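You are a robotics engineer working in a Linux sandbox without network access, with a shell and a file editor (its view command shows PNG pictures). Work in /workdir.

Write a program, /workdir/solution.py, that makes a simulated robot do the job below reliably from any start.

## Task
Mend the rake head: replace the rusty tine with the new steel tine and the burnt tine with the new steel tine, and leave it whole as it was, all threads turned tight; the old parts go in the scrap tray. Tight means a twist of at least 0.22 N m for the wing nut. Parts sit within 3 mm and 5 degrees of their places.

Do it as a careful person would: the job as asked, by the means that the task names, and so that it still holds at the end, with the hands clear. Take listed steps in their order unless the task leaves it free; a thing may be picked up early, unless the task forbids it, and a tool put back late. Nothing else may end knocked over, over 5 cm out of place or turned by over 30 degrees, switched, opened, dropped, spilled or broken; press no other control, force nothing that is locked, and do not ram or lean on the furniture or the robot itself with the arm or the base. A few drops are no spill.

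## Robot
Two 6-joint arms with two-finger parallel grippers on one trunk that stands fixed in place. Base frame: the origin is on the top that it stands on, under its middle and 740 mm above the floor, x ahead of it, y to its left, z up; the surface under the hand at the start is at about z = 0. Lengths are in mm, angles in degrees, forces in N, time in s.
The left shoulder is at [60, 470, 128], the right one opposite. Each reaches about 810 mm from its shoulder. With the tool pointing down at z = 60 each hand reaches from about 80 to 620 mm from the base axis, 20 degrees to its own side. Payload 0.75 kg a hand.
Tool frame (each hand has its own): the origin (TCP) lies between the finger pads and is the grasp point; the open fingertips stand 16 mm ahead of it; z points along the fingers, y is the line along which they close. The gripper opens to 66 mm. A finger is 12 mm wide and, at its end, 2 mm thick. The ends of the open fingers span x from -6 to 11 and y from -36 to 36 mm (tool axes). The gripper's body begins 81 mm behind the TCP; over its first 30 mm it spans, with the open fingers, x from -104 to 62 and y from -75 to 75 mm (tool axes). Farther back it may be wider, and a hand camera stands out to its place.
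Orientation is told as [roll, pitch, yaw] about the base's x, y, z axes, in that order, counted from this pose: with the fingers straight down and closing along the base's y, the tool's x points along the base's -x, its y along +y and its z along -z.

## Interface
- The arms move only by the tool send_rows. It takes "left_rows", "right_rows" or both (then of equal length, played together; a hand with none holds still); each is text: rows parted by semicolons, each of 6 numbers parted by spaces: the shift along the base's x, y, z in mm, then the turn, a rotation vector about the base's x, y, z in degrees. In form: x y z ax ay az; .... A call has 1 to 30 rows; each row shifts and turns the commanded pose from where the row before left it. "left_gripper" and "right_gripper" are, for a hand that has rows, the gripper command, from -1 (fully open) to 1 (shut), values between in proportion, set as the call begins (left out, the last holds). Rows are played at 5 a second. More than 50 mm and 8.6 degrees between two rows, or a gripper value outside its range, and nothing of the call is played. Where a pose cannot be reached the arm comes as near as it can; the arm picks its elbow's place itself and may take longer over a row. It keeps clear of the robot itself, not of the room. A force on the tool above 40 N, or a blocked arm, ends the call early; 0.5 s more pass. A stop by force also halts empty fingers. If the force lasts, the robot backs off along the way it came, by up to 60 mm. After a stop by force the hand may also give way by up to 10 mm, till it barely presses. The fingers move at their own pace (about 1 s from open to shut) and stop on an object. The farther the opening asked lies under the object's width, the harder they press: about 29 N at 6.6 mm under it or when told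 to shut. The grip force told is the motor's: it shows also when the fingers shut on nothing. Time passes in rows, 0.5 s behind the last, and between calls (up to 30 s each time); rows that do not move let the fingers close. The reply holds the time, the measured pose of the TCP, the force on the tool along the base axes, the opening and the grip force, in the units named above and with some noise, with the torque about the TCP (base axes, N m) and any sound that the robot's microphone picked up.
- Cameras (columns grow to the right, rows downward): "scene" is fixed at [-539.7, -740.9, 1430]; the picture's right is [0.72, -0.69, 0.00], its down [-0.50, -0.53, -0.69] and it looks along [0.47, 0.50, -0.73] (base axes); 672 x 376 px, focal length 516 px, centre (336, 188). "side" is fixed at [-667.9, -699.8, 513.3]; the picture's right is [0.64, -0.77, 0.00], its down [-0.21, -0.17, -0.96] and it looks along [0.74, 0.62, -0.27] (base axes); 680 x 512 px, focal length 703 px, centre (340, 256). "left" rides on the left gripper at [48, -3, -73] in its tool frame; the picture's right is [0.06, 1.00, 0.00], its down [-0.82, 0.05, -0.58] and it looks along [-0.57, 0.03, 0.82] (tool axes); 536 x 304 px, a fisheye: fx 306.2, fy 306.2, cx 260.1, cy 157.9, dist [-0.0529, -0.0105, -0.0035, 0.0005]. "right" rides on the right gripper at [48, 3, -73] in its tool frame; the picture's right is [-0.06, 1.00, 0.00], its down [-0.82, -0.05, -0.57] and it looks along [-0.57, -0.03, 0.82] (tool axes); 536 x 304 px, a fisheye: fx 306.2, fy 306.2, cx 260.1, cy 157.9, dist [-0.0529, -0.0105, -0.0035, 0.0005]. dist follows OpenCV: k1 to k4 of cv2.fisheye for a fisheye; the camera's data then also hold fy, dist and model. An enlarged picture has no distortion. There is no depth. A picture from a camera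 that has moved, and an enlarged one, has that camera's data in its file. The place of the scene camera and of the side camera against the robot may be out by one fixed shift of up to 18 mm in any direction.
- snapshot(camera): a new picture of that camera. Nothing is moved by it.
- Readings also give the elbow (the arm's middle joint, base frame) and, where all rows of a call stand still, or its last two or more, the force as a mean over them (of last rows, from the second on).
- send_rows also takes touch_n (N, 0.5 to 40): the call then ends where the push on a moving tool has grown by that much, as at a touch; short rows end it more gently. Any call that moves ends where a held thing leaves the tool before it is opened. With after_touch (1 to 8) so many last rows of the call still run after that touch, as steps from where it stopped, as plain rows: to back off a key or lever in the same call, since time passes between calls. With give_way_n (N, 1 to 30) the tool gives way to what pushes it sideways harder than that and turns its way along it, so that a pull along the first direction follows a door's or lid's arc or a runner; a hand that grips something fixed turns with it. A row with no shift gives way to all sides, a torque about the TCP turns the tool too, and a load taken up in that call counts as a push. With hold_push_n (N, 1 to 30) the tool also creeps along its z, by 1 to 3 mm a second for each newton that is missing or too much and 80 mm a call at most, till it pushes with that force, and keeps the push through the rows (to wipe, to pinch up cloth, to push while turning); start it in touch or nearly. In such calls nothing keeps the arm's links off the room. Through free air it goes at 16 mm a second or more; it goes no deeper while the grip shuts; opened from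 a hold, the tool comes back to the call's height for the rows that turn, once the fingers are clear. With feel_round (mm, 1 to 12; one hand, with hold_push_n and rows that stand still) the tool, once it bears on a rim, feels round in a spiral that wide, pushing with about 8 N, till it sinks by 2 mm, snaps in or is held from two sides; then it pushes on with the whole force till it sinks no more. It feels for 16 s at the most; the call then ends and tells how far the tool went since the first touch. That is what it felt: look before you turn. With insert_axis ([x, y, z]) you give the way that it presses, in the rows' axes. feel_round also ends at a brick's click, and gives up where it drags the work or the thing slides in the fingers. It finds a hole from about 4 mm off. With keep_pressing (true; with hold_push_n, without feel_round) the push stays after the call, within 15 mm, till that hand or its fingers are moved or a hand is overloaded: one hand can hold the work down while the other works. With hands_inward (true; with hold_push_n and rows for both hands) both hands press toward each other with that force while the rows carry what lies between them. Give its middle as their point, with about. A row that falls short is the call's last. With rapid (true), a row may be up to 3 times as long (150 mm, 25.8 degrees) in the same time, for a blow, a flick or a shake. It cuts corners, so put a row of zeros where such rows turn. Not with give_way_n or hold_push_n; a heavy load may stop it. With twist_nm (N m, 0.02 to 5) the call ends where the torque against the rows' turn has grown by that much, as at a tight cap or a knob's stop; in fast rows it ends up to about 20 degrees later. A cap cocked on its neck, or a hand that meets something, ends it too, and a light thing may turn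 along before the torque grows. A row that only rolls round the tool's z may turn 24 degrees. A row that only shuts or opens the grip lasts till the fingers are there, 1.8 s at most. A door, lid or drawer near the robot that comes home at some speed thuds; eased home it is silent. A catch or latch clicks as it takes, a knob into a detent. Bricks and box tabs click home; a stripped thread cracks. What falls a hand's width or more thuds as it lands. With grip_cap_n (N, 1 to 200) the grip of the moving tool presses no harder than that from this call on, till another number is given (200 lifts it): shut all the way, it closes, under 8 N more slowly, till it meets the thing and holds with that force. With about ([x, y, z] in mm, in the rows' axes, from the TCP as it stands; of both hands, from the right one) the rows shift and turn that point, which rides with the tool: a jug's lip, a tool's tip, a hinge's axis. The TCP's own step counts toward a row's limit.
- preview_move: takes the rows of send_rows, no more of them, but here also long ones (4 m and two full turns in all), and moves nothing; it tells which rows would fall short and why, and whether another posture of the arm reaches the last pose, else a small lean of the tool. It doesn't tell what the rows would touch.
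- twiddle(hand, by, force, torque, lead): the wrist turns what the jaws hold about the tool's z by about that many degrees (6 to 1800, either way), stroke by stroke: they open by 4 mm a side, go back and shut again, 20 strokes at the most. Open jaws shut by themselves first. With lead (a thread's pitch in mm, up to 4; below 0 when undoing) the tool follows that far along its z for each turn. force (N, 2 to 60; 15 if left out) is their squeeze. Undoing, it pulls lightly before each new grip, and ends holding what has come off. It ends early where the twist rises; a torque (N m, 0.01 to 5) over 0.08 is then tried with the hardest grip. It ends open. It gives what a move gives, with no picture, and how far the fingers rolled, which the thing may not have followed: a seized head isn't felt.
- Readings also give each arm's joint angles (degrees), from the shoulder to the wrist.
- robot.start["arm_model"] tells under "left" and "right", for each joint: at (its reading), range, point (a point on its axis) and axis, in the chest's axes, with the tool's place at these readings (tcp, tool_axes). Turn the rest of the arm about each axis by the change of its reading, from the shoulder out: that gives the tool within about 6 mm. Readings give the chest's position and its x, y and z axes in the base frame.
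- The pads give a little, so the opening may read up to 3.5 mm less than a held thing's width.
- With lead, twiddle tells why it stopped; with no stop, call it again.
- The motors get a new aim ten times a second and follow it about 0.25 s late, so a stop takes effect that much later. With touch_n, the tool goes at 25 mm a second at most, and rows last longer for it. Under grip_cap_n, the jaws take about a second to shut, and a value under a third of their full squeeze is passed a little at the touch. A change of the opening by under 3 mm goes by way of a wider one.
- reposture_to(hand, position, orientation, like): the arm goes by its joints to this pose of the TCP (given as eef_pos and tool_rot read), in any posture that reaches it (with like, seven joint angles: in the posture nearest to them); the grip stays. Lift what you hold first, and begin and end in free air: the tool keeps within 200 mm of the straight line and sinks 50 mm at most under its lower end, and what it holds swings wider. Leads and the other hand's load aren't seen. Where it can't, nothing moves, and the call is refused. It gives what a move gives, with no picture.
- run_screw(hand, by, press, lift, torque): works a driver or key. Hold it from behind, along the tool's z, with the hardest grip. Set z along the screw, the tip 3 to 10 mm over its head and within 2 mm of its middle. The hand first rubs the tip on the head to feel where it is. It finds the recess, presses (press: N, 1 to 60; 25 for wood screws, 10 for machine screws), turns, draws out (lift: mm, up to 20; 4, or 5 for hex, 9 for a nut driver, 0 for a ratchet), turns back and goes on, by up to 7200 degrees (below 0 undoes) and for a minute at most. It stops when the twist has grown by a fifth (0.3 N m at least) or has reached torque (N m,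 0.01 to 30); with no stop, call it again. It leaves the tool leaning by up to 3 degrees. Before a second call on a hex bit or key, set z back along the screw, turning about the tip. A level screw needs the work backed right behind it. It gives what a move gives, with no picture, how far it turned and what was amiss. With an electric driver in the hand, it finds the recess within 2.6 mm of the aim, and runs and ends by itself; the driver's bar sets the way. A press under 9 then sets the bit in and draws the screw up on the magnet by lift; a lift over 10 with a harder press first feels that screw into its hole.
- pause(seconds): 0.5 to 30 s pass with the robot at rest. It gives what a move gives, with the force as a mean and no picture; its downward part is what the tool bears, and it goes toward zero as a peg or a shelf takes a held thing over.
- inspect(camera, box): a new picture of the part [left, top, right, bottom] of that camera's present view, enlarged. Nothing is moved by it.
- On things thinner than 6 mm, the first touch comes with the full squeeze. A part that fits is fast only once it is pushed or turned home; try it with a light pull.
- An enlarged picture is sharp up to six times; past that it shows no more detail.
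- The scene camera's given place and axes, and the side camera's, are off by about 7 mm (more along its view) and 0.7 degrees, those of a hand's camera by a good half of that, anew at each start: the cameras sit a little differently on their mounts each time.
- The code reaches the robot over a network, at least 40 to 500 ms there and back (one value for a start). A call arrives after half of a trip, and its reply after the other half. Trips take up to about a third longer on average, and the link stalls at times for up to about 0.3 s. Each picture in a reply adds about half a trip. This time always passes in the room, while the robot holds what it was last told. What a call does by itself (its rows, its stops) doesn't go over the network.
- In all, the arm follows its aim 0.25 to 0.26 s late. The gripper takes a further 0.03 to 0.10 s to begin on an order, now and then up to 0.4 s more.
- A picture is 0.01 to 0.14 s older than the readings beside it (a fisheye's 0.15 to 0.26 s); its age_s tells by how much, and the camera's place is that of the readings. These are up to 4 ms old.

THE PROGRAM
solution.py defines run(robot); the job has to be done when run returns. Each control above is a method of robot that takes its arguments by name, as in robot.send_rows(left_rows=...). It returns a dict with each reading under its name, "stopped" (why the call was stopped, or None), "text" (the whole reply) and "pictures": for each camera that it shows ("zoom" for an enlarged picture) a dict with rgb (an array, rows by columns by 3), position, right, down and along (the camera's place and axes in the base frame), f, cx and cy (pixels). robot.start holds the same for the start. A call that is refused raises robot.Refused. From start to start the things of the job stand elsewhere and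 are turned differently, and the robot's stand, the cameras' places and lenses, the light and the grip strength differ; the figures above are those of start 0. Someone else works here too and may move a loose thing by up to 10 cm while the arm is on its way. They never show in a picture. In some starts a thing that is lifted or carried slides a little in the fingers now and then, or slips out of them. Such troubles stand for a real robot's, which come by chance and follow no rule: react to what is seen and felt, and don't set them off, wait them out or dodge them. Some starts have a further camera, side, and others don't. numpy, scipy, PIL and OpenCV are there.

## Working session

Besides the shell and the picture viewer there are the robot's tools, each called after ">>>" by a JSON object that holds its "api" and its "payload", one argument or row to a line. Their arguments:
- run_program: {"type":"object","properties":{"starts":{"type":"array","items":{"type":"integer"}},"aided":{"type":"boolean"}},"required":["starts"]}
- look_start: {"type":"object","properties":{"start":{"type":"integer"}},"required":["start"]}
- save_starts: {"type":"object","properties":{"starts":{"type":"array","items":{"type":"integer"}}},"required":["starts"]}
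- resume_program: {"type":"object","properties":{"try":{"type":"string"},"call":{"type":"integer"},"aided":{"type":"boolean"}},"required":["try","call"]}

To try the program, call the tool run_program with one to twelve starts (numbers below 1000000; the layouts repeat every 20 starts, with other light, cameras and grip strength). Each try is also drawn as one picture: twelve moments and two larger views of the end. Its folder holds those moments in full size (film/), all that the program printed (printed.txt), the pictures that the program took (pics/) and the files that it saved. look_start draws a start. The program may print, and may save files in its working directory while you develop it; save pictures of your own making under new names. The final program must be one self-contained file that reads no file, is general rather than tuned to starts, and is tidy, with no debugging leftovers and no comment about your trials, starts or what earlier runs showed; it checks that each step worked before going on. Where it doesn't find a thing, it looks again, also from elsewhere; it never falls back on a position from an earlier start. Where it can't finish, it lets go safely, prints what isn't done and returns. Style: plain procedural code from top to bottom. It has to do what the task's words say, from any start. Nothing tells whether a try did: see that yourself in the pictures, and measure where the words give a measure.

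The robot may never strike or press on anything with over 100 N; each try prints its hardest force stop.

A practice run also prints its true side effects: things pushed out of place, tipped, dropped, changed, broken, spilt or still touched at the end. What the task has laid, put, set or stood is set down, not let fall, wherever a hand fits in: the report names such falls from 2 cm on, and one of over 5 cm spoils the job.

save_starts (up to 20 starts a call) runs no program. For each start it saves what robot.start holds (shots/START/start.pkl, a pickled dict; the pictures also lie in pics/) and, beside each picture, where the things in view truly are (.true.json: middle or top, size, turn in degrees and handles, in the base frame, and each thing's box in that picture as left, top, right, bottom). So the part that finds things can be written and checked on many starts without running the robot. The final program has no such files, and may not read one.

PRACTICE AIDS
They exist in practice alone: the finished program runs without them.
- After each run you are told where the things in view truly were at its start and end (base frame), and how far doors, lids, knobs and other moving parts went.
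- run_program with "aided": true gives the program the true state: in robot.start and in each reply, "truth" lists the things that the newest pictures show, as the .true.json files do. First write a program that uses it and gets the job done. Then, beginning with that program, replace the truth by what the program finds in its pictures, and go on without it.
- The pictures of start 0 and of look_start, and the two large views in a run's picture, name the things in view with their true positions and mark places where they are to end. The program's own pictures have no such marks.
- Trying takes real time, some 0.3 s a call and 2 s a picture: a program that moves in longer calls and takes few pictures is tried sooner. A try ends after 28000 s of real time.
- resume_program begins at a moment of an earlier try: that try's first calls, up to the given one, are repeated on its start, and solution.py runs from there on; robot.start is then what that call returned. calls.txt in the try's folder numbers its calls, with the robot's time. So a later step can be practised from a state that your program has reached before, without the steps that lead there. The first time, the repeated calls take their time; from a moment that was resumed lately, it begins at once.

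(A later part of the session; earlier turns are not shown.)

```bash
cd /workdir/src; cat a_base.py a_shapes.py b_model.py
```

```text
"""Mends the rake head: wing nuts off, keeper strip off, two tines changed, strip on, nuts tight.

Lengths are in mm, angles in degrees, poses are 4 x 4 matrices in the base frame. One Kalman filter
holds the errors of the joint readings, the cameras' mounts and the poses of all things. It is fed
by the edges that the hand cameras see, and every move is made in its corrected coordinates.
"""
from contextlib import suppress

import cv2
import numpy as np
from scipy.linalg import block_diag
from scipy.ndimage import gaussian_filter1d
from scipy.spatial.transform import Rotation

HANDS = ('left', 'right')
JOINTS = [0, 1, 3, 4, 5, 6]
RAD = np.pi / 180
UP = np.array([0., 0., 1.])
DOWN = np.diag([-1., 1., -1.])

WORLD = {}  # the robot, its last reading, and the filter's state and covariance
ARM = {}    # for each hand: its model, angles, commanded pose and friction
THING = {}  # for each thing: its shape, what carries it, its pose on that, its slot in the state


# ---------------------------------------------------------------- geometry

def rot(vector):
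    return cv2.Rodrigues(np.asarray(vector, float) * RAD)[0]


def rotvec(rotation):
    return Rotation.from_matrix(rotation).as_rotvec(degrees=True)


def frame(position=(0, 0, 0), rotation=np.eye(3)):
    pose = np.eye(4)
    pose[:3, :3], pose[:3, 3] = rotation, position
    return pose


def apply(pose, points):
    return np.asarray(points, float) @ pose[:3, :3].T + pose[:3, 3]


def inverse(pose):
    return frame(-pose[:3, 3] @ pose[:3, :3], pose[:3, :3].T)


def skew(v):
    return np.array([[0, -v[2], v[1]], [v[2], 0, -v[0]], [-v[1], v[0], 0]])


def norm(vectors):
    return np.linalg.norm(vectors, axis=-1)


def unit(vectors):
    return vectors / (norm(vectors)[..., None] + 1e-9)


def squared_up(rotation):
    u, _, v = np.linalg.svd(rotation)
    return u @ v


def yaw_of(pose):
    """The heading of a pose, read from its y axis so that it suits things and hands alike."""
    return np.arctan2(-pose[0, 1], pose[1, 1]) / RAD


def tilt_of(pose):
    return np.arccos(np.clip(pose[2, 2], -1, 1)) / RAD


def upright(position, yaw=0.):
    return frame(position, rot(UP * yaw))


def raised(pose, height):
    return frame(UP * height) @ pose


def backed(pose, distance):
    """A pose of the tool, drawn back along its fingers."""
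    return pose @ frame(-UP * distance)


def gap(pose, goal):
    """The shift and the turn that lead from a pose to a goal."""
    return np.r_[goal[:3, 3] - pose[:3, 3], rotvec(goal[:3, :3] @ pose[:3, :3].T)]


# ---------------------------------------------------------------- the shapes of the things

TABLE, GREEN, TAN, BROWN, RED, PINK, UNKNOWN = range(7)
CHROMA = np.array([[-.22, .22], [-.38, -.2], [.2, -.42], [.42, -.5], [.75, -.05], [.36, 0], [0, 0]])  # log R/G, log B/G
# What a small part looks like: log brightness and chroma, and how far each may be off.
STEEL, RUST, SOOT = np.array([[[4.9, -.04, .03], [1.2, .2, .2]], [[4.6, .62, -.48], [.7, .3, .22]], [[3.8, .1, .05], [.65, .45, .35]]])

STUDS = (-160, 0, 160)
TINE_HOLES = range(-180, 181, 40)
BEAM_TOP, STRIP_SEAT, NUT_SEAT, STUD_TOP = 108, 120, 134, 148
TINE_LENGTH, HEAD_HEIGHT = 97, 12
TRAY_FLOOR = 4
STRIP_HEIGHT, PITCH = 14, 1.25


def outline(corners, spacing, *more):
    """Samples (point, direction, and whatever more is given) along a line of corners."""
    rows = []
    for a, b in zip(np.array(corners[:-1], float), np.array(corners[1:], float)):
        count = max(1, round(norm(b - a) / spacing))
        rows += [[*a + (b - a) * (i + .5) / count, *unit(b - a), *more] for i in range(count)]
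    return rows


def rectangle(x0, x1, y0, y1, z):
    return [(x0, y0, z), (x0, y1, z), (x1, y1, z), (x1, y0, z), (x0, y0, z)]


def lathe(profile, rims):
    """The contour of a turned part, from its (radius, height) profile and the corners that show as rims.

    A sample shows while the cosine between its facing and the way to the eye is within its two bounds.
    """
    rows = []
    for i, ((r0, z0), (r1, z1)) in enumerate(zip(profile, profile[1:])):
        for angle in np.arange(0, 360, 10):
            turn = rot(UP * angle)
            facing = turn @ unit(np.array([z0 - z1, 0., r1 - r0]))
            rows += outline([turn @ (r0, 0, z0), turn @ (r1, 0, z1)], 1.5, *facing, -.07, .07)
            rows += [[*turn @ (profile[k][0], 0, profile[k][1]), *turn[:, 1], *facing, 0, 1]
                     for k in (i, i + 1) if rims.get(k) in (i, 'both')]
    return rows


def wings(profile, half):
    """The contour of two flat wings along y, from their (radius, height) profile and half thickness."""
    rows = []
    for side in (-1, 1):
        for x in (-half, half):
            rows += outline([(x, side * r, z) for r, z in profile], 1.2, np.sign(x), 0, 0, 0, 1)
        for (r0, z0), (r1, z1) in zip(profile, profile[1:]):
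            corners = [(-half, side * r0, z0), (-half, side * r1, z1), (half, side * r1, z1), (half, side * r0, z0)]
            rows += outline(corners + corners[:1], 1.5, *unit(np.array([0., side * (z0 - z1), r1 - r0])), .1, 1)
    return rows


def mirrored(boxes):
    return [box for k, x0, x1, y0, y1, z0, z1 in boxes
            for box in ((k, x0, x1, y0, y1, z0, z1), (k, x0, x1, -y1, -y0, z0, z1))]


def shape(boxes, contour=(), **more):
    """Boxes are (colour, x0, x1, y0, y1, z0, z1); those of a known colour give edges. A shape may also have

    patches: flat faces (colour, x0, x1, y0, y1, z) by which it is told from afar;
    shows: the score from which it counts as seen;  grip: the opening that is read while it is held;
    rests: its poses when it lies along y on a level surface.
    """
    edges, hull = [], []
    for colour, x0, x1, y0, y1, z0, z1 in boxes:
        if colour != UNKNOWN:
            posts = [[(x, y, z0), (x, y, z1)] for x in (x0, x1) for y in (y0, y1)]
            for corners in posts + [rectangle(x0, x1, y0, y1, z) for z in (z0, z1)]:
                edges += outline(corners, 3.5, 0)
        hull += [(x, y, z) for x in np.linspace(x0, x1, 2 + int(x1 - x0) // 20)
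                 for y in np.linspace(y0, y1, 2 + int(y1 - y0) // 20) for z in np.linspace(z0, z1, 2 + int(z1 - z0) // 30)]
    return dict(more, boxes=np.array(boxes, float), edges=np.array(edges), hull=np.array(hull), contour=np.array(contour))


STAND = shape([(BROWN, -45, 45, -250, 250, 0, 12), (BROWN, 45, 154, -25, 25, 0, 12),
               (UNKNOWN, 126, 156, -27, 27, 12, 100)]
              + mirrored([(BROWN, -34.6, 34.6, 197.4, 235.3, 12, 80), (BROWN, -34.6, -21, 197.4, 235.3, 80, 99.6),
                          (BROWN, 21, 34.6, 197.4, 235.3, 80, 99.6), (BROWN, -21, 21, 221, 235.3, 80, 99.6)]),
              patches=[(GREEN, -15, 15, -205, 205, NUT_SEAT), (GREEN, 20, 150, -13, 13, 102)], shows=.45)
RAKE = shape([(TAN, -20, 20, -220, 220, 80, BEAM_TOP), (UNKNOWN, 20, 152, -14, 14, 80, BEAM_TOP)]
             + [(UNKNOWN, -4, 4, y - 4, y + 4, BEAM_TOP, STUD_TOP) for y in STUDS]
             + [(UNKNOWN, -6.5, 6.5, y - 6.5, y + 6.5, BEAM_TOP, STRIP_SEAT - .1) for y in TINE_HOLES]
             + [(UNKNOWN, -4, 4, y - 4, y + 4, 23, 80) for y in TINE_HOLES])
STRIP = shape([(GREEN, -15, 15, -205, 205, 0, STRIP_HEIGHT)], patches=[(GREEN, -15, 15, -205, 205, 10)], shows=.6)
STRIP_END = shape([(GREEN, -15, 15, -45, 160, 0, STRIP_HEIGHT)], grip=29)
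BLOCK = shape([(BROWN, -45, 45, -50, 50, 0, 70)], patches=[(BROWN, -50, 50, -52, 52, 35)], shows=.64)
TRAY = shape(mirrored([(UNKNOWN, -73, 73, 73, 78, 0, 30)]) + [(UNKNOWN, x, x + 5, -78, 78, 0, 30) for x in (-73, 68)],
             patches=[(RED, -76, 76, -80, 80, 16)], shows=.55)
HAND = shape([(UNKNOWN, -104, 62, -75, 75, -125, -81)])
TRUNK = shape([(UNKNOWN, -46, 46, -46, 46, 0, 75), (UNKNOWN, -25, 25, -25, 25, 75, 700)]
              + mirrored([(UNKNOWN, -45, 165, 365, 575, 0, 70), (UNKNOWN, -10, 130, 400, 540, 70, 250)]))
NUT = shape([(UNKNOWN, -8.5, 8.5, -8.5, 8.5, 0, 11), (UNKNOWN, -2.2, 2.2, -20, 20, 2, 21)],
            lathe([(4.6, 10.7), (8.1, 10.4), (8.4, 9.7), (8.4, 0)], {0: 0, 1: 0, 3: 2})
            + wings([(6.5, 10.7), (12.1, 20), (17, 21), (20, 17.6), (19.6, 10.8), (14, 3.8), (8.3, 2.2)], 2.15),
            shows=.42, grip=37.3,
            rests=[upright((0, 0, 0), yaw) @ rest for yaw in (0, 180, 25, 205, -25, 155) for rest in (
                frame(), frame((0, 0, 21), rot((0, 180, 0))), frame((-10, 0, 12.5), rot((0, 120, 0))),
                *[frame((-10, 0, 8.4), rot((0, 90, 0)) @ rot(UP * roll)) for roll in (-18, 18)])])
TINE = shape([(UNKNOWN, -6.5, 6.5, -6.5, 6.5, -HEAD_HEIGHT, 0), (UNKNOWN, -3.5, 3.5, -3.5, 3.5, -TINE_LENGTH, -HEAD_HEIGHT)],
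             lathe([(5.5, 0), (6.5, -1), (6.5, -12)], {0: 0, 2: 1}) + lathe([(3.5, -22), (3.5, -81), (1.2, -97)], {2: 1}),
             shows=.36, grip=11.5,
             rests=[upright((0, 0, 0), yaw) @ frame((0, y, 7), rot((-87.5, 0, 0))) for y in (43, 35, 51) for yaw in (0, 180)])
STRIP_HOLE = shape([], lathe([(4.6, 0), (6, 0)], {0: 0}), shows=.42)
BEAM_HOLE = shape([], lathe([(4, 0), (6, 0)], {0: 0}), shows=.42)
STUD = shape([], lathe([(2.8, 0), (2.9, 0), (4, -1.5), (4, -14)], {0: 0}), shows=.42)


def fingers(opening):
    """The fingers as stepped boxes, and the outline of their dark tips with the step in brightness across it."""
    rows, y = [], opening / 2 - .19
    for side in (-1, 1):
        for corners, spacing in (([(7.5, y, 16), (0, y, 16.1)], .5), ([(-1.8, y + .2, 14.1), (-12.26, y + 3.2, -14)], 2),
                                 ([(12.8, y + 10.7, -4), (9, y + 3.85, 13.7)], 2)):
            rows += outline([(x, side * across, z) for x, across, z in corners], spacing, -side * .5)
    steps = [(UNKNOWN, -1.5 - .37 * b, 9 + .215 * b, y - .5 + .1 * a, y + 3.5 + .39 * b, 16.5 - b, 16.5 - a)
             for a, b in ((0, 4), (4, 10), (10, 18), (18, 28), (28, 40), (40, 52), (52, 64))]
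    return shape(mirrored(steps + [(UNKNOWN, -30, 29, y + 2, y + 36, -81, -47)]), tips=np.array(rows))


# ---------------------------------------------------------------- the arms and the filter

JOINT_OFFSET = [1.5, 1.5, 1.5, 2.5, 2.5, 4]  # spread of each reading's fixed error
JOINT_FLEX = [0, .8, .8, .4, .5, 0]          # ... of its error under the arm's weight
JOINT_DRIFT = [.1, .12, .15, .2, .2, .25]    # ... of what changes from posture to posture
JOINT_PLAY = [.1, .05, .05, .1, .1, .15]     # ... of what changes with the way it last turned

# The friction model of an arm: each joint's dead band, its fixed sag, its sag under weight, and a drift in height.
FRICTION_GUESS = [.27, .7, .45, .12, .25, .25] + [0, -.1, .3, 0, -1.3, .3] + [0] * 6 + [0]
FRICTION_SPREAD = [.08, .2, .2, .06, .1, .1] + [.1, .3, .3, .1, .6, .3] + [0, .5, .5, .3, 1, 0] + [3]
FRICTION_DRIFT = [.005] * 6 + [.02, .03, .03, .02, .04, .04] + [0] * 6 + [.35]


def kinematics(hand, angles):
    """The tool's pose at these angles, and the twist that one degree of each joint gives."""
    arm, pose, twists = ARM[hand], np.eye(4), []
    for axis, point, angle in zip(arm['axes'], arm['points'], angles - arm['zero']):
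        direction, turn = pose[:3, :3] @ axis, rot(axis * angle)
        twists.append([*skew(apply(pose, point)) @ direction * RAD, *direction])
        pose = pose @ frame(point - turn @ point, turn)
    return pose @ arm['tool'], np.array(twists).T


def jacobian(twists, point):
    return np.vstack([twists[:3] - skew(point) @ twists[3:] * RAD, twists[3:]])


def angles_for(hand, goal, angles):
    """The joint angles near the given ones that put the tool at the goal, or None."""
    for _ in range(25):
        pose, twists = kinematics(hand, angles)
        error = gap(pose, goal)
        if np.abs(error).max() < .005:
            return angles
        step = np.linalg.lstsq(jacobian(twists, pose[:3, 3]), error, rcond=None)[0]
        angles = angles + step * min(1, 15 / np.abs(step).max())
    return None


def levers(hand, angles):
    """How hard the hand's weight turns each joint, as a share of the most it can."""
    pose, twists = kinematics(hand, angles)
    return jacobian(twists, apply(pose, (0, 0, -100)))[2] / RAD / 500


def misreading(hand, angles):
    """The matrix that turns an arm's part of the state into the errors of its joint readings."""
    return np.hstack([np.eye(6), np.eye(6), np.diag(levers(hand, angles)), np.diag(ARM[hand]['heading'])])


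def joint_errors(hand, angles):
    return misreading(hand, angles) @ WORLD['state'][ARM[hand]['slot']]


def new_slot(spread):
    start = len(WORLD['state'])
    WORLD['state'] = np.r_[WORLD['state'], np.zeros(len(spread))]
    WORLD['cov'] = block_diag(WORLD['cov'], np.diag(np.square(spread)))
    return np.arange(start, start + len(spread))


def note(name, form, on, pose, spread=0):
    """Notes a thing afresh at a pose on its carrier (None: the table), known to within a spread."""
    slot = THING[name]['slot'] if name in THING else new_slot(np.zeros(6))
    WORLD['state'][slot] = WORLD['cov'][slot] = WORLD['cov'][:, slot] = 0
    THING[name] = dict(shape=form, on=on, pose=pose, slot=slot)
    loosen(name, spread)


def loosen(name, spread):
    slot = THING[name]['slot']
    WORLD['cov'][slot, slot] += np.square(spread)


def unsettle(hand, millimetres):
    """Makes the filter less sure of where a hand truly is."""
    slot = ARM[hand]['slot'][:6]
    WORLD['cov'][slot, slot] += np.square(JOINT_DRIFT) * millimetres ** 2


def put(name, on, pose):
    """Notes a known thing on a carrier, at a pose in the base frame."""
    note(name, THING[name]['shape'], on, inverse(pose_of(on)) @ pose)


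def lose(name):
    """Notes that a thing has to be searched for, beginning where it was last."""
    put(name, None, pose_of(name))
    THING[name]['lost'] = True


def whereabouts(name):
    return 'lost' if 'lost' in THING[name] else THING[name]['on'] or 'table'


def locate(name):
    """The true pose of a hand or a thing, and the twist that each number of the state gives it."""
    state = WORLD['state']
    if name is None:
        return np.eye(4), np.zeros((6, len(state)))
    if name in HANDS:
        arm, effect = ARM[name], np.zeros((6, len(state)))
        matrix = misreading(name, arm['angles'])
        pose, twists = kinematics(name, arm['angles'] + matrix @ state[arm['slot']])
        effect[:, arm['slot']] = twists @ matrix
        return pose, effect
    thing = THING[name]
    pose, effect = locate(thing['on'])
    offset = state[thing['slot']]
    pose = pose @ thing['pose'] @ frame(offset[:3], rot(offset[3:]))
    turn = pose[:3, :3]
    effect[:, thing['slot']] += np.block([[turn, skew(pose[:3, 3]) @ turn * RAD], [0 * turn, turn]])
    return pose, effect


def pose_of(name):
    return locate(name)[0]


def memory():
    """All that the filter believes now, for recall."""
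    return WORLD['state'].copy(), WORLD['cov'].copy(), {name: dict(thing) for name, thing in THING.items()}


def recall(belief):
    WORLD['state'], WORLD['cov'] = belief[0].copy(), belief[1].copy()
    THING.clear()
    THING.update({name: dict(thing) for name, thing in belief[2].items()})


def set_read_pose(hand, pose, guess):
    """Takes in a new reading of a tool's pose; the farther it went, the less its drift is known."""
    arm = ARM[hand]
    angles = angles_for(hand, pose, guess)
    angles = guess if angles is None else angles
    moved = angles - arm['angles']
    arm['heading'] = np.clip(arm['heading'] + moved / .15, -1, 1)
    kept, slot = np.exp(-norm(moved * [1, 1, 1, .5, .5, .1]) / 60), arm['slot'][:6]
    WORLD['state'][slot] *= kept
    WORLD['cov'][slot] *= kept
    WORLD['cov'][:, slot] *= kept
    WORLD['cov'][slot, slot] += (1 - kept ** 2) * np.square(JOINT_DRIFT)
    arm['angles'] = angles


def read_pose(reading, hand):
    turn = Rotation.from_euler('xyz', reading[hand + '_tool_rot'], degrees=True).as_matrix()
    return frame(reading[hand + '_eef_pos'], turn @ DOWN)


def camera_pose(picture):
    return frame(picture['position'], squared_up(np.column_stack([picture[k] for k in ('right', 'down', 'along')])))


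def reading_of(hand, name):
    return WORLD['reading'][hand + '_' + name]


def gripping(hand):
    return reading_of(hand, 'grasp_force') > 3


def take_reading(reading):
    WORLD['reading'] = reading
    for hand in HANDS:
        set_read_pose(hand, read_pose(reading, hand), np.array(reading_of(hand, 'joint angles'))[JOINTS])
        THING[hand + ' fingers']['shape'] = fingers(reading_of(hand, 'gripper_width'))


def set_up(robot):
    start = robot.start
    WORLD.update(robot=robot, reading=start, finds=[], state=np.zeros(0), cov=np.zeros((0, 0)))
    ARM.clear()
    THING.clear()
    chest = frame(start['chest position'], squared_up(np.transpose(start['chest axes'])))
    for hand in HANDS:
        model, pose, picture = start['arm_model'][hand], read_pose(start, hand), start['pictures'][hand]
        axes, points, zero, limits = (np.array(model[k], float)[JOINTS] for k in ('axis', 'point', 'at', 'range'))
        ARM[hand] = dict(
            axes=unit(axes) @ chest[:3, :3].T, points=apply(chest, points), zero=zero, limits=limits,
            tool=chest @ frame(model['tcp'], squared_up(np.transpose(model['tool_axes']))),
            angles=zero, heading=np.zeros(6), lens=lens_of(picture), mount=inverse(pose) @ camera_pose(picture),
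            friction=np.array(FRICTION_GUESS, float), friction_cov=np.diag(np.square(FRICTION_SPREAD)),
            command=frame(pose[:3, 3] + UP * 3, DOWN) if tilt_of(pose) > 176 and abs(yaw_of(pose)) < 2 else pose,
            slot=new_slot(JOINT_DRIFT + JOINT_OFFSET + JOINT_FLEX + JOINT_PLAY))
        mount = ARM[hand]['mount']
        note(hand + ' mount', shape([]), hand, frame(mount[:3, 3]), [4, 4, 6, .5, .5, .5])
        note(hand + ' camera', shape([]), hand + ' mount', frame(rotation=mount[:3, :3]))
        note(hand + ' body', HAND, hand, frame())
        note(hand + ' fingers', fingers(66), hand, frame())
    note('trunk', TRUNK, None, frame())
    take_reading(start)
```

```bash
cd /workdir/src; cat c_sight.py
```

```text
# ---------------------------------------------------------------- pictures

def lens_of(picture):
    return dict(f=picture['f'], centre=np.array([picture['cx'], picture['cy']]) - .5, dist=picture.get('dist'),
                size=np.array(picture['rgb'].shape[1::-1]))


def fisheye(angle, k):
    s = angle * angle
    return 1 + s * (k[0] + s * (k[1] + s * (k[2] + s * k[3])))


def project(view, points):
    q = apply(inverse(view['pose']), points)
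    if view['dist'] is None:
        scale = 1 / np.maximum(q[..., 2], 1e-3)
    else:
        radius = norm(q[..., :2]) + 1e-9
        angle = np.arctan2(radius, q[..., 2])
        scale = np.where(angle < 1.35, angle * fisheye(angle, view['dist']), 100) / radius
    return q[..., :2] * (scale * view['f'])[..., None] + view['centre']


def rays(view, pixels):
    plane = (pixels - view['centre']) / view['f']
    if view['dist'] is not None:
        radius = angle = norm(plane) + 1e-9
        for _ in range(6):
            angle = np.minimum(radius / fisheye(angle, view['dist']), 1.5)
        plane = plane * (np.tan(angle) / radius)[..., None]
    return unit(np.concatenate([plane, np.ones_like(plane[..., :1])], -1)) @ view['pose'][:3, :3].T


def sample(image, pixels):
    """The image at a two-dimensional array of pixel places; zero outside of it."""
    return cv2.remap(image, np.clip(pixels, -9, 9999).astype(np.float32), None, cv2.INTER_LINEAR)


def chroma(rgb):
    level = np.log(rgb + 6)
    return level[..., ::2] - level[..., 1:2]


def features(rgb):
    return np.concatenate([np.log(rgb.mean(-1, keepdims=True) + 20), chroma(rgb)], -1)


def view_of(hand, picture):
    set_read_pose(hand, camera_pose(picture) @ inverse(ARM[hand]['mount']), ARM[hand]['angles'])
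    return dict(lens_of(picture), hand=hand, rgb=picture['rgb'].astype(np.float32), pose=pose_of(hand + ' camera'))


def take(hand, around=None, width=170):
    """A new picture from a hand: the whole view, or so many pixels round a point, enlarged."""
    if around is None:
        return view_of(hand, WORLD['robot'].snapshot(camera=hand)['pictures'][hand])
    lens = dict(ARM[hand]['lens'], pose=pose_of(hand + ' camera'))
    corner = np.clip(project(lens, around) - width / 2, 0, lens['size'] - width).astype(int).tolist()
    box = corner + [corner[0] + width, corner[1] + width]
    return view_of(hand, WORLD['robot'].inspect(camera=hand, box=box)['pictures']['zoom'])


# ---------------------------------------------------------------- fitting the shapes to their edges

def solids(leave_out=()):
    """The boxes of the things, each lot with the transform that leads into its frame."""
    return {name: (inverse(pose_of(name)), thing['shape']['boxes'])
            for name, thing in THING.items() if len(thing['shape']['boxes']) and name not in leave_out and 'lost' not in thing}


def cast(bodies, origin, directions):
    """How far each ray goes among the bodies, the colour that it meets, and whether that faces up."""
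    reach = np.where(directions[:, 2] < -1e-3, -origin[2] / np.minimum(directions[:, 2], -1e-3), np.inf)
    colour, level = np.where(reach < 900, TABLE, UNKNOWN), np.ones(len(reach), bool)
    for into, boxes in bodies:
        local = (directions @ into[:3, :3].T + 1e-9)[:, None]
        low, high = ((boxes[:, k::2] - apply(into, origin)) / local for k in (1, 2))
        faces, leave = np.minimum(low, high), np.maximum(low, high).min(-1)
        hits = np.where((leave > faces.max(-1)) & (faces.max(-1) > 0), faces.max(-1), np.inf)
        nearer, box = hits.min(1) < reach, hits.argmin(1)
        colour = np.where(nearer, boxes[box, 0].astype(int), colour)
        level = np.where(nearer, faces[np.arange(len(box)), box].argmax(-1) == 2, level)
        reach = np.minimum(reach, hits.min(1))
    return reach, colour, level


def visible_edges(view, name, bodies):
    """The edge samples of a thing that should show, with the change of colour expected across each.

    Side faces take on the colour of what is near them, so they count against the table only.
    """
    pose, eye = pose_of(name), view['pose'][:3, 3]
    edges = THING[name]['shape'].get('tips', THING[name]['shape']['edges'])
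    local, along, brightness = edges[:, :3], edges[:, 3:6] @ pose[:3, :3].T, edges[:, 6]
    points = apply(pose, local)
    pixels, distance = project(view, points), norm(points - eye)
    tangent = project(view, points + along / 2) - pixels
    keep = (pixels > 4).all(1) & (pixels < view['size'] - 5).all(1) & (norm(tangent) > .1 * view['f'] / distance)
    local, points, pixels, distance, brightness, tangent = (
        a[keep] for a in (local, points, pixels, distance, brightness, unit(tangent)))
    normal = tangent[:, ::-1] * [1, -1]
    others = [body for other, body in bodies.items() if other != name]
    by_colour = brightness == 0
    keep = cast(others, eye, unit(points - eye))[0] > distance - .5
    keep &= ~by_colour | (cast(bodies.values(), eye, unit(points - eye))[0] > distance - .3)
    _, (far_a, a, b, far_b), level = zip(*(cast(bodies.values(), eye, rays(view, pixels + normal * s)) for s in (-3, -.3, .3, 3)))
    keep &= ~by_colour | ((a != b) & (a != UNKNOWN) & (b != UNKNOWN) & (a == far_a) & (b == far_b)
                          & ((a == TABLE) | (b == TABLE) | (level[1] & level[2])))
    change = np.column_stack([brightness, (CHROMA[b] - CHROMA[a]) * by_colour[:, None]])
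    return [a[keep] for a in (local, pixels, tangent, normal, change)]


def match_edges(view, pixels, tangent, normal, change, reach):
    """Where each edge really lies, sought along its normal, and whether it was found."""
    steps = np.arange(-np.ceil(reach.max()) - 5, np.ceil(reach.max()) + 5.1, .5)
    line = pixels[:, None] + steps[None, :, None] * normal[:, None]
    profile = sum(sample(view['rgb'], line + k * tangent[:, None]) for k in (-1, 0, 1)) / 3
    smooth = gaussian_filter1d(profile, 1.5, axis=1)
    feature = features(smooth)
    rise, way = feature[:, 8:] - feature[:, :-8], unit(change)
    strength = (rise * way[:, None]).sum(-1) - .7 * np.abs(np.cross(rise, way[:, None])[..., 0])
    strength = strength / norm(change)[:, None]
    score = np.tanh(strength) * np.exp(-.3 * (steps[4:-4] / reach[:, None]) ** 2)
    best = np.where(np.abs(steps[4:-4]) <= reach[:, None], score, -1).argmax(1).clip(2, len(steps) - 11)
    rows = np.arange(len(best))
    window = profile[rows[:, None], best[:, None] + np.arange(-2, 11)]
    a, b = window[:, :2].mean(1), window[:, -2:].mean(1)
    by_colour = change[:, 0] == 0
    axis = unit(np.where(by_colour[:, None], unit(b) - unit(a), b - a))
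    contrast = ((b - a) * axis).sum(1)
    share = (((window - a[:, None]) * axis[:, None]).sum(-1) / np.maximum(contrast, 1e-3)[:, None]).clip(-.1, 1.1)
    offset = steps[best + 4] + (.5 - share.mean(1)) * 6.5
    found = (strength[rows, best] > .3) & (contrast > 4) & (~by_colour | (np.minimum(a.max(1), b.max(1)) > 35))
    return pixels + normal * offset[:, None], found


def linearise(view, name, local, normal):
    """The pixels of a thing's points, and how each number of the state moves them along the normals."""
    view['pose'], camera_effect = locate(view['hand'] + ' camera')
    pose, effect = locate(name)
    points = apply(pose, local)
    pixels = project(view, points)
    slope = np.column_stack([((project(view, points + step / 100) - pixels) * normal).sum(1) * 100
                             for step in np.eye(3)])
    return pixels, np.hstack([slope, np.cross(points, slope) * RAD]) @ (effect - camera_effect), norm(slope)


def gain(slopes, weights):
    """The Kalman gain for measurements with these slopes and weights."""
    cov = WORLD['cov']
    return np.linalg.solve(np.eye(len(cov)) + cov @ ((slopes.T * weights) @ slopes), cov) @ (slopes.T * weights)


def learn(slopes, errors, weights):
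    factor = gain(slopes, weights)
    cov = WORLD['cov'] - factor @ slopes @ WORLD['cov']
    WORLD.update(state=WORLD['state'] + factor @ errors, cov=(cov + cov.T) / 2)


def fit(view, names, needed=()):
    """Fits the named things to a picture. It is undone unless the needed ones were seen well.

    The errors along one edge go together, so the filter is told to grow less sure than their number suggests.
    """
    prior, share = WORLD['state'].copy(), {}
    for narrowing in (1, .6, .35, .2, .1, 0):
        view['pose'], bodies, matches = pose_of(view['hand'] + ' camera'), solids([view['hand'] + ' body', 'trunk']), {}
        for name in names:
            local, pixels, tangent, normal, change = visible_edges(view, name, bodies)
            if len(local) >= 8:
                slopes = linearise(view, name, local, normal)[1]
                spread = np.sqrt(((slopes @ WORLD['cov']) * slopes).sum(1).clip(0))
                reach = 3 + narrowing * np.minimum(3 * spread, 45)
                seen, found = match_edges(view, pixels, tangent, normal, change, reach)
                matches[name] = local, normal, seen, found, reach
        for softness in (2, 3, 4, 6) if matches else ():
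            parts = []
            for name, (local, normal, seen, found, reach) in matches.items():
                pixels, slopes, scale = linearise(view, name, local, normal)
                error, noise = ((seen - pixels) * normal).sum(1), np.hypot(.4, .15 * scale)
                width = np.maximum(reach / softness, 2 * noise)
                parts.append((slopes, error, found / (1 + (error / width) ** 2) ** 2 / (.4 * noise * width)))
                share[name] = np.mean(found & (np.abs(error) < 2 * noise))
            slopes, errors, weights = (np.concatenate(part) for part in zip(*parts))
            WORLD['state'] = prior + gain(slopes, weights) @ (errors + slopes @ (WORLD['state'] - prior))
    view.update(share=share, matches=matches)
    good = bool(matches) and all(name in matches and share[name] > .45 for name in needed)
    if good:
        learn(slopes, 0 * errors, weights / 12)
    else:
        WORLD['state'] = prior
    view['pose'] = pose_of(view['hand'] + ' camera')
    return good


def beside_fingers(view):
    """1 where a picture is clear of the hand's own fingers, else 0."""
    grid = np.stack(np.meshgrid(*[np.arange(1.5, size, 4) for size in view['size']]), -1)
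    reach, colour, _ = cast([solids()[view['hand'] + ' fingers']], view['pose'][:3, 3], rays(view, grid.reshape(-1, 2)))
    clear = ((colour != UNKNOWN) | (reach > 150)).reshape(grid.shape[:2]).astype(np.float32)
    return cv2.resize(cv2.erode(clear, np.ones((3, 3))), view['size'].tolist())


def pinpoint(view, form, start, spread, floor):
    """How well a small part's contour meets a picture, and at which pose within a spread round a start.

    Whatever of it is below the floor is taken as hidden.
    """
    contour, spread = form['contour'], np.array(spread, float)
    eye, draw = view['pose'][:3, 3], np.random.default_rng(0)
    scale = view['f'] / norm(start[:3, 3] - eye)
    clear = 1 if gripping(view['hand']) else beside_fingers(view)[..., None]
    mean, width, shown = np.zeros(6), np.eye(6), 0.
    for blur in np.geomspace(.55 * scale, 1, 7).clip(1):
        image = features(cv2.GaussianBlur(view['rgb'], None, blur))
        slopes = [cv2.Sobel(image, -1, *way) * clear * blur / 8 for way in ((1, 0), (0, 1))]
        pose = start @ frame((mean * spread)[:3], rot((mean * spread)[3:]))
        points = apply(pose, contour[:, :3])
        facing = (contour[:, 6:9] @ pose[:3, :3].T * unit(eye - points)).sum(1)
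        pixels = project(view, points)
        tangent = project(view, points + contour[:, 3:6] @ pose[:3, :3].T / 2) - pixels
        keep = (facing > contour[:, 9]) & (facing < contour[:, 10]) & (points[:, 2] > floor)
        keep &= (pixels > 2).all(1) & (pixels < view['size'] - 3).all(1)
        if keep.sum() < 12:
            return 0., start
        weight, (tx, ty) = norm(tangent[keep]), unit(tangent[keep]).T[..., None]
        trials = mean + draw.normal(size=(1200, 6)) @ width.T
        turns = Rotation.from_rotvec((trials * spread)[:, 3:], degrees=True).as_matrix()
        places = project(view, apply(start, contour[keep, :3] @ turns.swapaxes(1, 2) + (trials * spread)[:, None, :3]))
        gx, gy = (sample(slope, places) for slope in slopes)
        strength = (norm(gx * ty - gy * tx) - norm(gx * tx + gy * ty)).clip(0)
        scores = strength / (strength + .04) @ weight / weight.sum()
        best = np.argsort(.002 * (trials ** 2).sum(1) - scores)[:40]
        width = np.linalg.cholesky(1.2 * np.cov(trials[best].T) + .1 * width @ width.T)
        mean, shown = trials[best].mean(0), scores[best].mean()
    return shown, start @ frame((mean * spread)[:3], rot((mean * spread)[3:]))


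def spot(view, form, guesses, spread, floor=-1, enough=.52):
    """The pose at which a picture shows a small part, sought from one guess after another; or None."""
    score, pose = form['shows'], None
    for guess in guesses:
        score, pose = max((score, pose), pinpoint(view, form, guess, spread, floor), key=lambda trial: trial[0])
        if score > enough:
            break
    return pose


def see(view, name, guesses, spread, floor=-1, enough=.52):
    """Spots a part and notes it where it shows, on the same carrier; returns whether it does."""
    pose = spot(view, THING[name]['shape'], guesses, spread, floor, enough)
    if pose is not None:
        put(name, THING[name]['on'], pose)
    return pose is not None


def confirm(view, name, point, seen, depth=np.inf):
    """Tells the filter where a point of a thing shows: well across the line of sight, to within a depth along it."""
    pose, effect = locate(name)
    axes = np.linalg.svd([seen - view['pose'][:3, 3]])[2]
    error = axes @ (seen - apply(pose, point))
    unsettle(view['hand'], .7 * norm(error[1:]))
    learn(axes @ jacobian(effect - locate(view['hand'] + ' camera')[1], seen)[:3], error, 1 / np.square([depth, .2, .2]))
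    view['pose'] = pose_of(view['hand'] + ' camera')


def anchor(view, name, form, point, floor=-1):
    """Spots a stud, a hole or a head at a point of a thing and tells the filter; returns whether it shows."""
    pose = spot(view, form, [pose_of(name) @ frame(point)], [2.5, 2.5, 0, 0, 0, 0], floor)
    if pose is not None:
        confirm(view, name, point, pose[:3, 3])
    return pose is not None


def look(hand, needed=()):
    """Takes a picture and fits the wooden parts and the open fingers; view['good'] tells if the needed ones showed."""
    view, names = take(hand), [name for name in solids() if len(THING[name]['shape']['edges'])]
    view['good'] = fit(view, names + [hand + ' fingers'] * (not gripping(hand)), needed)
    return view


# ---------------------------------------------------------------- finding things from afar

def colour_map(view, colour):
    """1 where a picture has the colour, -1 where it has another, 0 where it is too dark or the fingers hide it."""
    rgb = cv2.GaussianBlur(view['rgb'], None, 1)
    nearest = norm(chroma(rgb)[:, :, None] - CHROMA).argmin(-1)
    same = np.isin(nearest, {BROWN: [TAN, BROWN], RED: [RED, PINK]}.get(colour, colour))
    return np.where(rgb.max(-1) < 45, 0, 2 * same - 1).astype(np.float32) * beside_fingers(view)


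def share_in(view, colour, points):
    """The share of these points that have a colour, of those that show."""
    evidence = sample(colour_map(view, colour), project(view, points)[None])
    return (evidence > .5).sum() / max((np.abs(evidence) > .5).sum(), len(points) / 5)


def oddities(view, tint):
    """Where something small of a tint stands out from a plain, level surface: its place, heading, length and width."""
    plain = cv2.medianBlur(view['rgb'].astype(np.uint8), 31).astype(np.float32)
    feature = features(cv2.GaussianBlur(view['rgb'], None, 1))
    odd = (norm(feature - features(plain)) > .2) & (norm((feature - tint[0]) / tint[1]) < 1) & (beside_fingers(view) > .5)
    labels, eye = cv2.connectedComponents(cv2.dilate(odd.astype(np.uint8), np.ones((4, 4))))[1][odd], view['pose'][:3, 3]
    directions = rays(view, np.argwhere(odd)[:, ::-1])
    reach, colour, level = cast(solids([view['hand'] + ' body']).values(), eye, directions)
    for label in np.unique(labels):
        part = labels == label
        lying = part & (colour != UNKNOWN) & level
        if lying.sum() > max(8, part.sum() / 2):
            height = np.median(eye[2] + reach[lying] * directions[lying, 2])
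            points = eye + directions[part] * ((height + 6 - eye[2]) / directions[part, 2:])
            _, sizes, axes = np.linalg.svd(points - points.mean(0), full_matrices=False)
            yield upright((*points.mean(0)[:2], height), np.arctan2(-axes[0, 0], axes[0, 1]) / RAD), *3.5 * sizes[:2] / part.sum() ** .5


def table_grid(height, step):
    x, y = np.meshgrid(np.arange(0, 600, step), np.arange(-700, 700, step), indexing='ij')
    return np.stack([x, y, np.full(x.shape, float(height))], -1)


def distance_to(bodies, points):
    """How far each point is from the nearest of the bodies."""
    least = np.full(points.shape[:-1], np.inf)
    for into, boxes in bodies:
        local = apply(into, points)[..., None, :]
        least = np.minimum(least, norm(np.maximum(boxes[:, 1::2] - local, local - boxes[:, 2::2]).clip(0)).min(-1))
    return least


def search(view, name, form, yaws, step=4):
    """The upright pose on the table at which a shape's patches best meet a picture's colours, or None."""
    places = table_grid(0, step)
    scores = np.zeros((len(yaws), *places.shape[:2]), np.float32)
    others = solids([n for n in THING if carrier_of(n) in (name, *HANDS)])
    for weight, (colour, x0, x1, y0, y1, height) in zip((1, .25), form['patches']):
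        evidence = sample(colour_map(view, colour), project(view, table_grid(height, step)))
        half = int(np.hypot(max(-x0, x1), max(-y0, y1)) + 20) // step
        cells = np.stack(np.meshgrid(*[np.arange(-half, half + 1) * step] * 2, [0], indexing='ij'), -1)[:, :, 0]
        for score, yaw in zip(scores, yaws):
            local = cells @ rot(UP * yaw)
            outside = np.maximum(np.array([x0, y0]) - local[..., :2], local[..., :2] - [x1, y1]).max(-1)
            inner, ring = outside < 0, (outside > step) & (outside < 18)
            kernel = (inner / inner.sum() - .7 * ring / ring.sum()).astype(np.float32)
            score += weight * cv2.filter2D(evidence, -1, kernel, borderType=cv2.BORDER_CONSTANT)
    scores[:, distance_to(others.values(), places) < 25] = -1
    turn, i, j = np.unravel_index(scores.argmax(), scores.shape)
    return upright(places[i, j], yaws[turn]) if scores.max() > form['shows'] else None


def carrier_of(name):
    """The hand or the thing on the table that a thing rests on in the end."""
    return name if name in HANDS or THING[name]['on'] is None else carrier_of(THING[name]['on'])


def sighted(view, name, seen):
    """Tells the filter that a picture shows a thing at about this place and heading."""
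    pose, effect = locate(name)
    slopes = jacobian(effect - locate(view['hand'] + ' camera')[1], pose[:3, 3])[[0, 1, 5]]
    learn(slopes, gap(pose, seen)[[0, 1, 5]], 1 / np.square([6, 6, 2]))
    view['pose'] = pose_of(view['hand'] + ' camera')


def find_fingers(view):
    """Finds where a camera really sits on its hand, from the dark tips of the fingers; returns whether they show."""
    before, name, slot = memory(), view['hand'] + ' fingers', THING[view['hand'] + ' mount']['slot'][:3]
    local, _, _, normal, change = visible_edges(view, name, {})
    grid = np.meshgrid(np.arange(-14, 14, .8), np.arange(-14, 14, .8), np.arange(-24, 24, 2))
    shifts = np.stack(grid, -1).reshape(-1, 3) @ ARM[view['hand']]['mount'][:3, :3].T
    pixels = project(view, apply(pose_of(name), local - shifts[:, None]))
    level = features(cv2.GaussianBlur(view['rgb'], None, 1))[..., 0]
    rise = (sample(level, pixels + 2 * normal) - sample(level, pixels - 2 * normal)) / change[:, 0]
    learn(np.eye(len(WORLD['state']))[slot], shifts[np.tanh(rise).mean(1).argmax()], np.full(3, 2.))
    if fit(view, [name], [name]) and view['share'][name] > .75:
        return True
    recall(before)
    return False


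def best_fit(view, names, guesses):
    """Fits things from each of several guesses at the first one's pose; keeps the best, if any is good."""
    before = memory()
    score, belief = .6, before
    for guess in guesses:
        sighted(view, names[0], guess)
        if fit(view, names, names[:1]) and view['share'][names[0]] > score:
            score, belief = view['share'][names[0]], memory()
        recall(before)
        if score > .88:
            break
    recall(belief)
    view['pose'] = pose_of(view['hand'] + ' camera')
    return belief is not before
```

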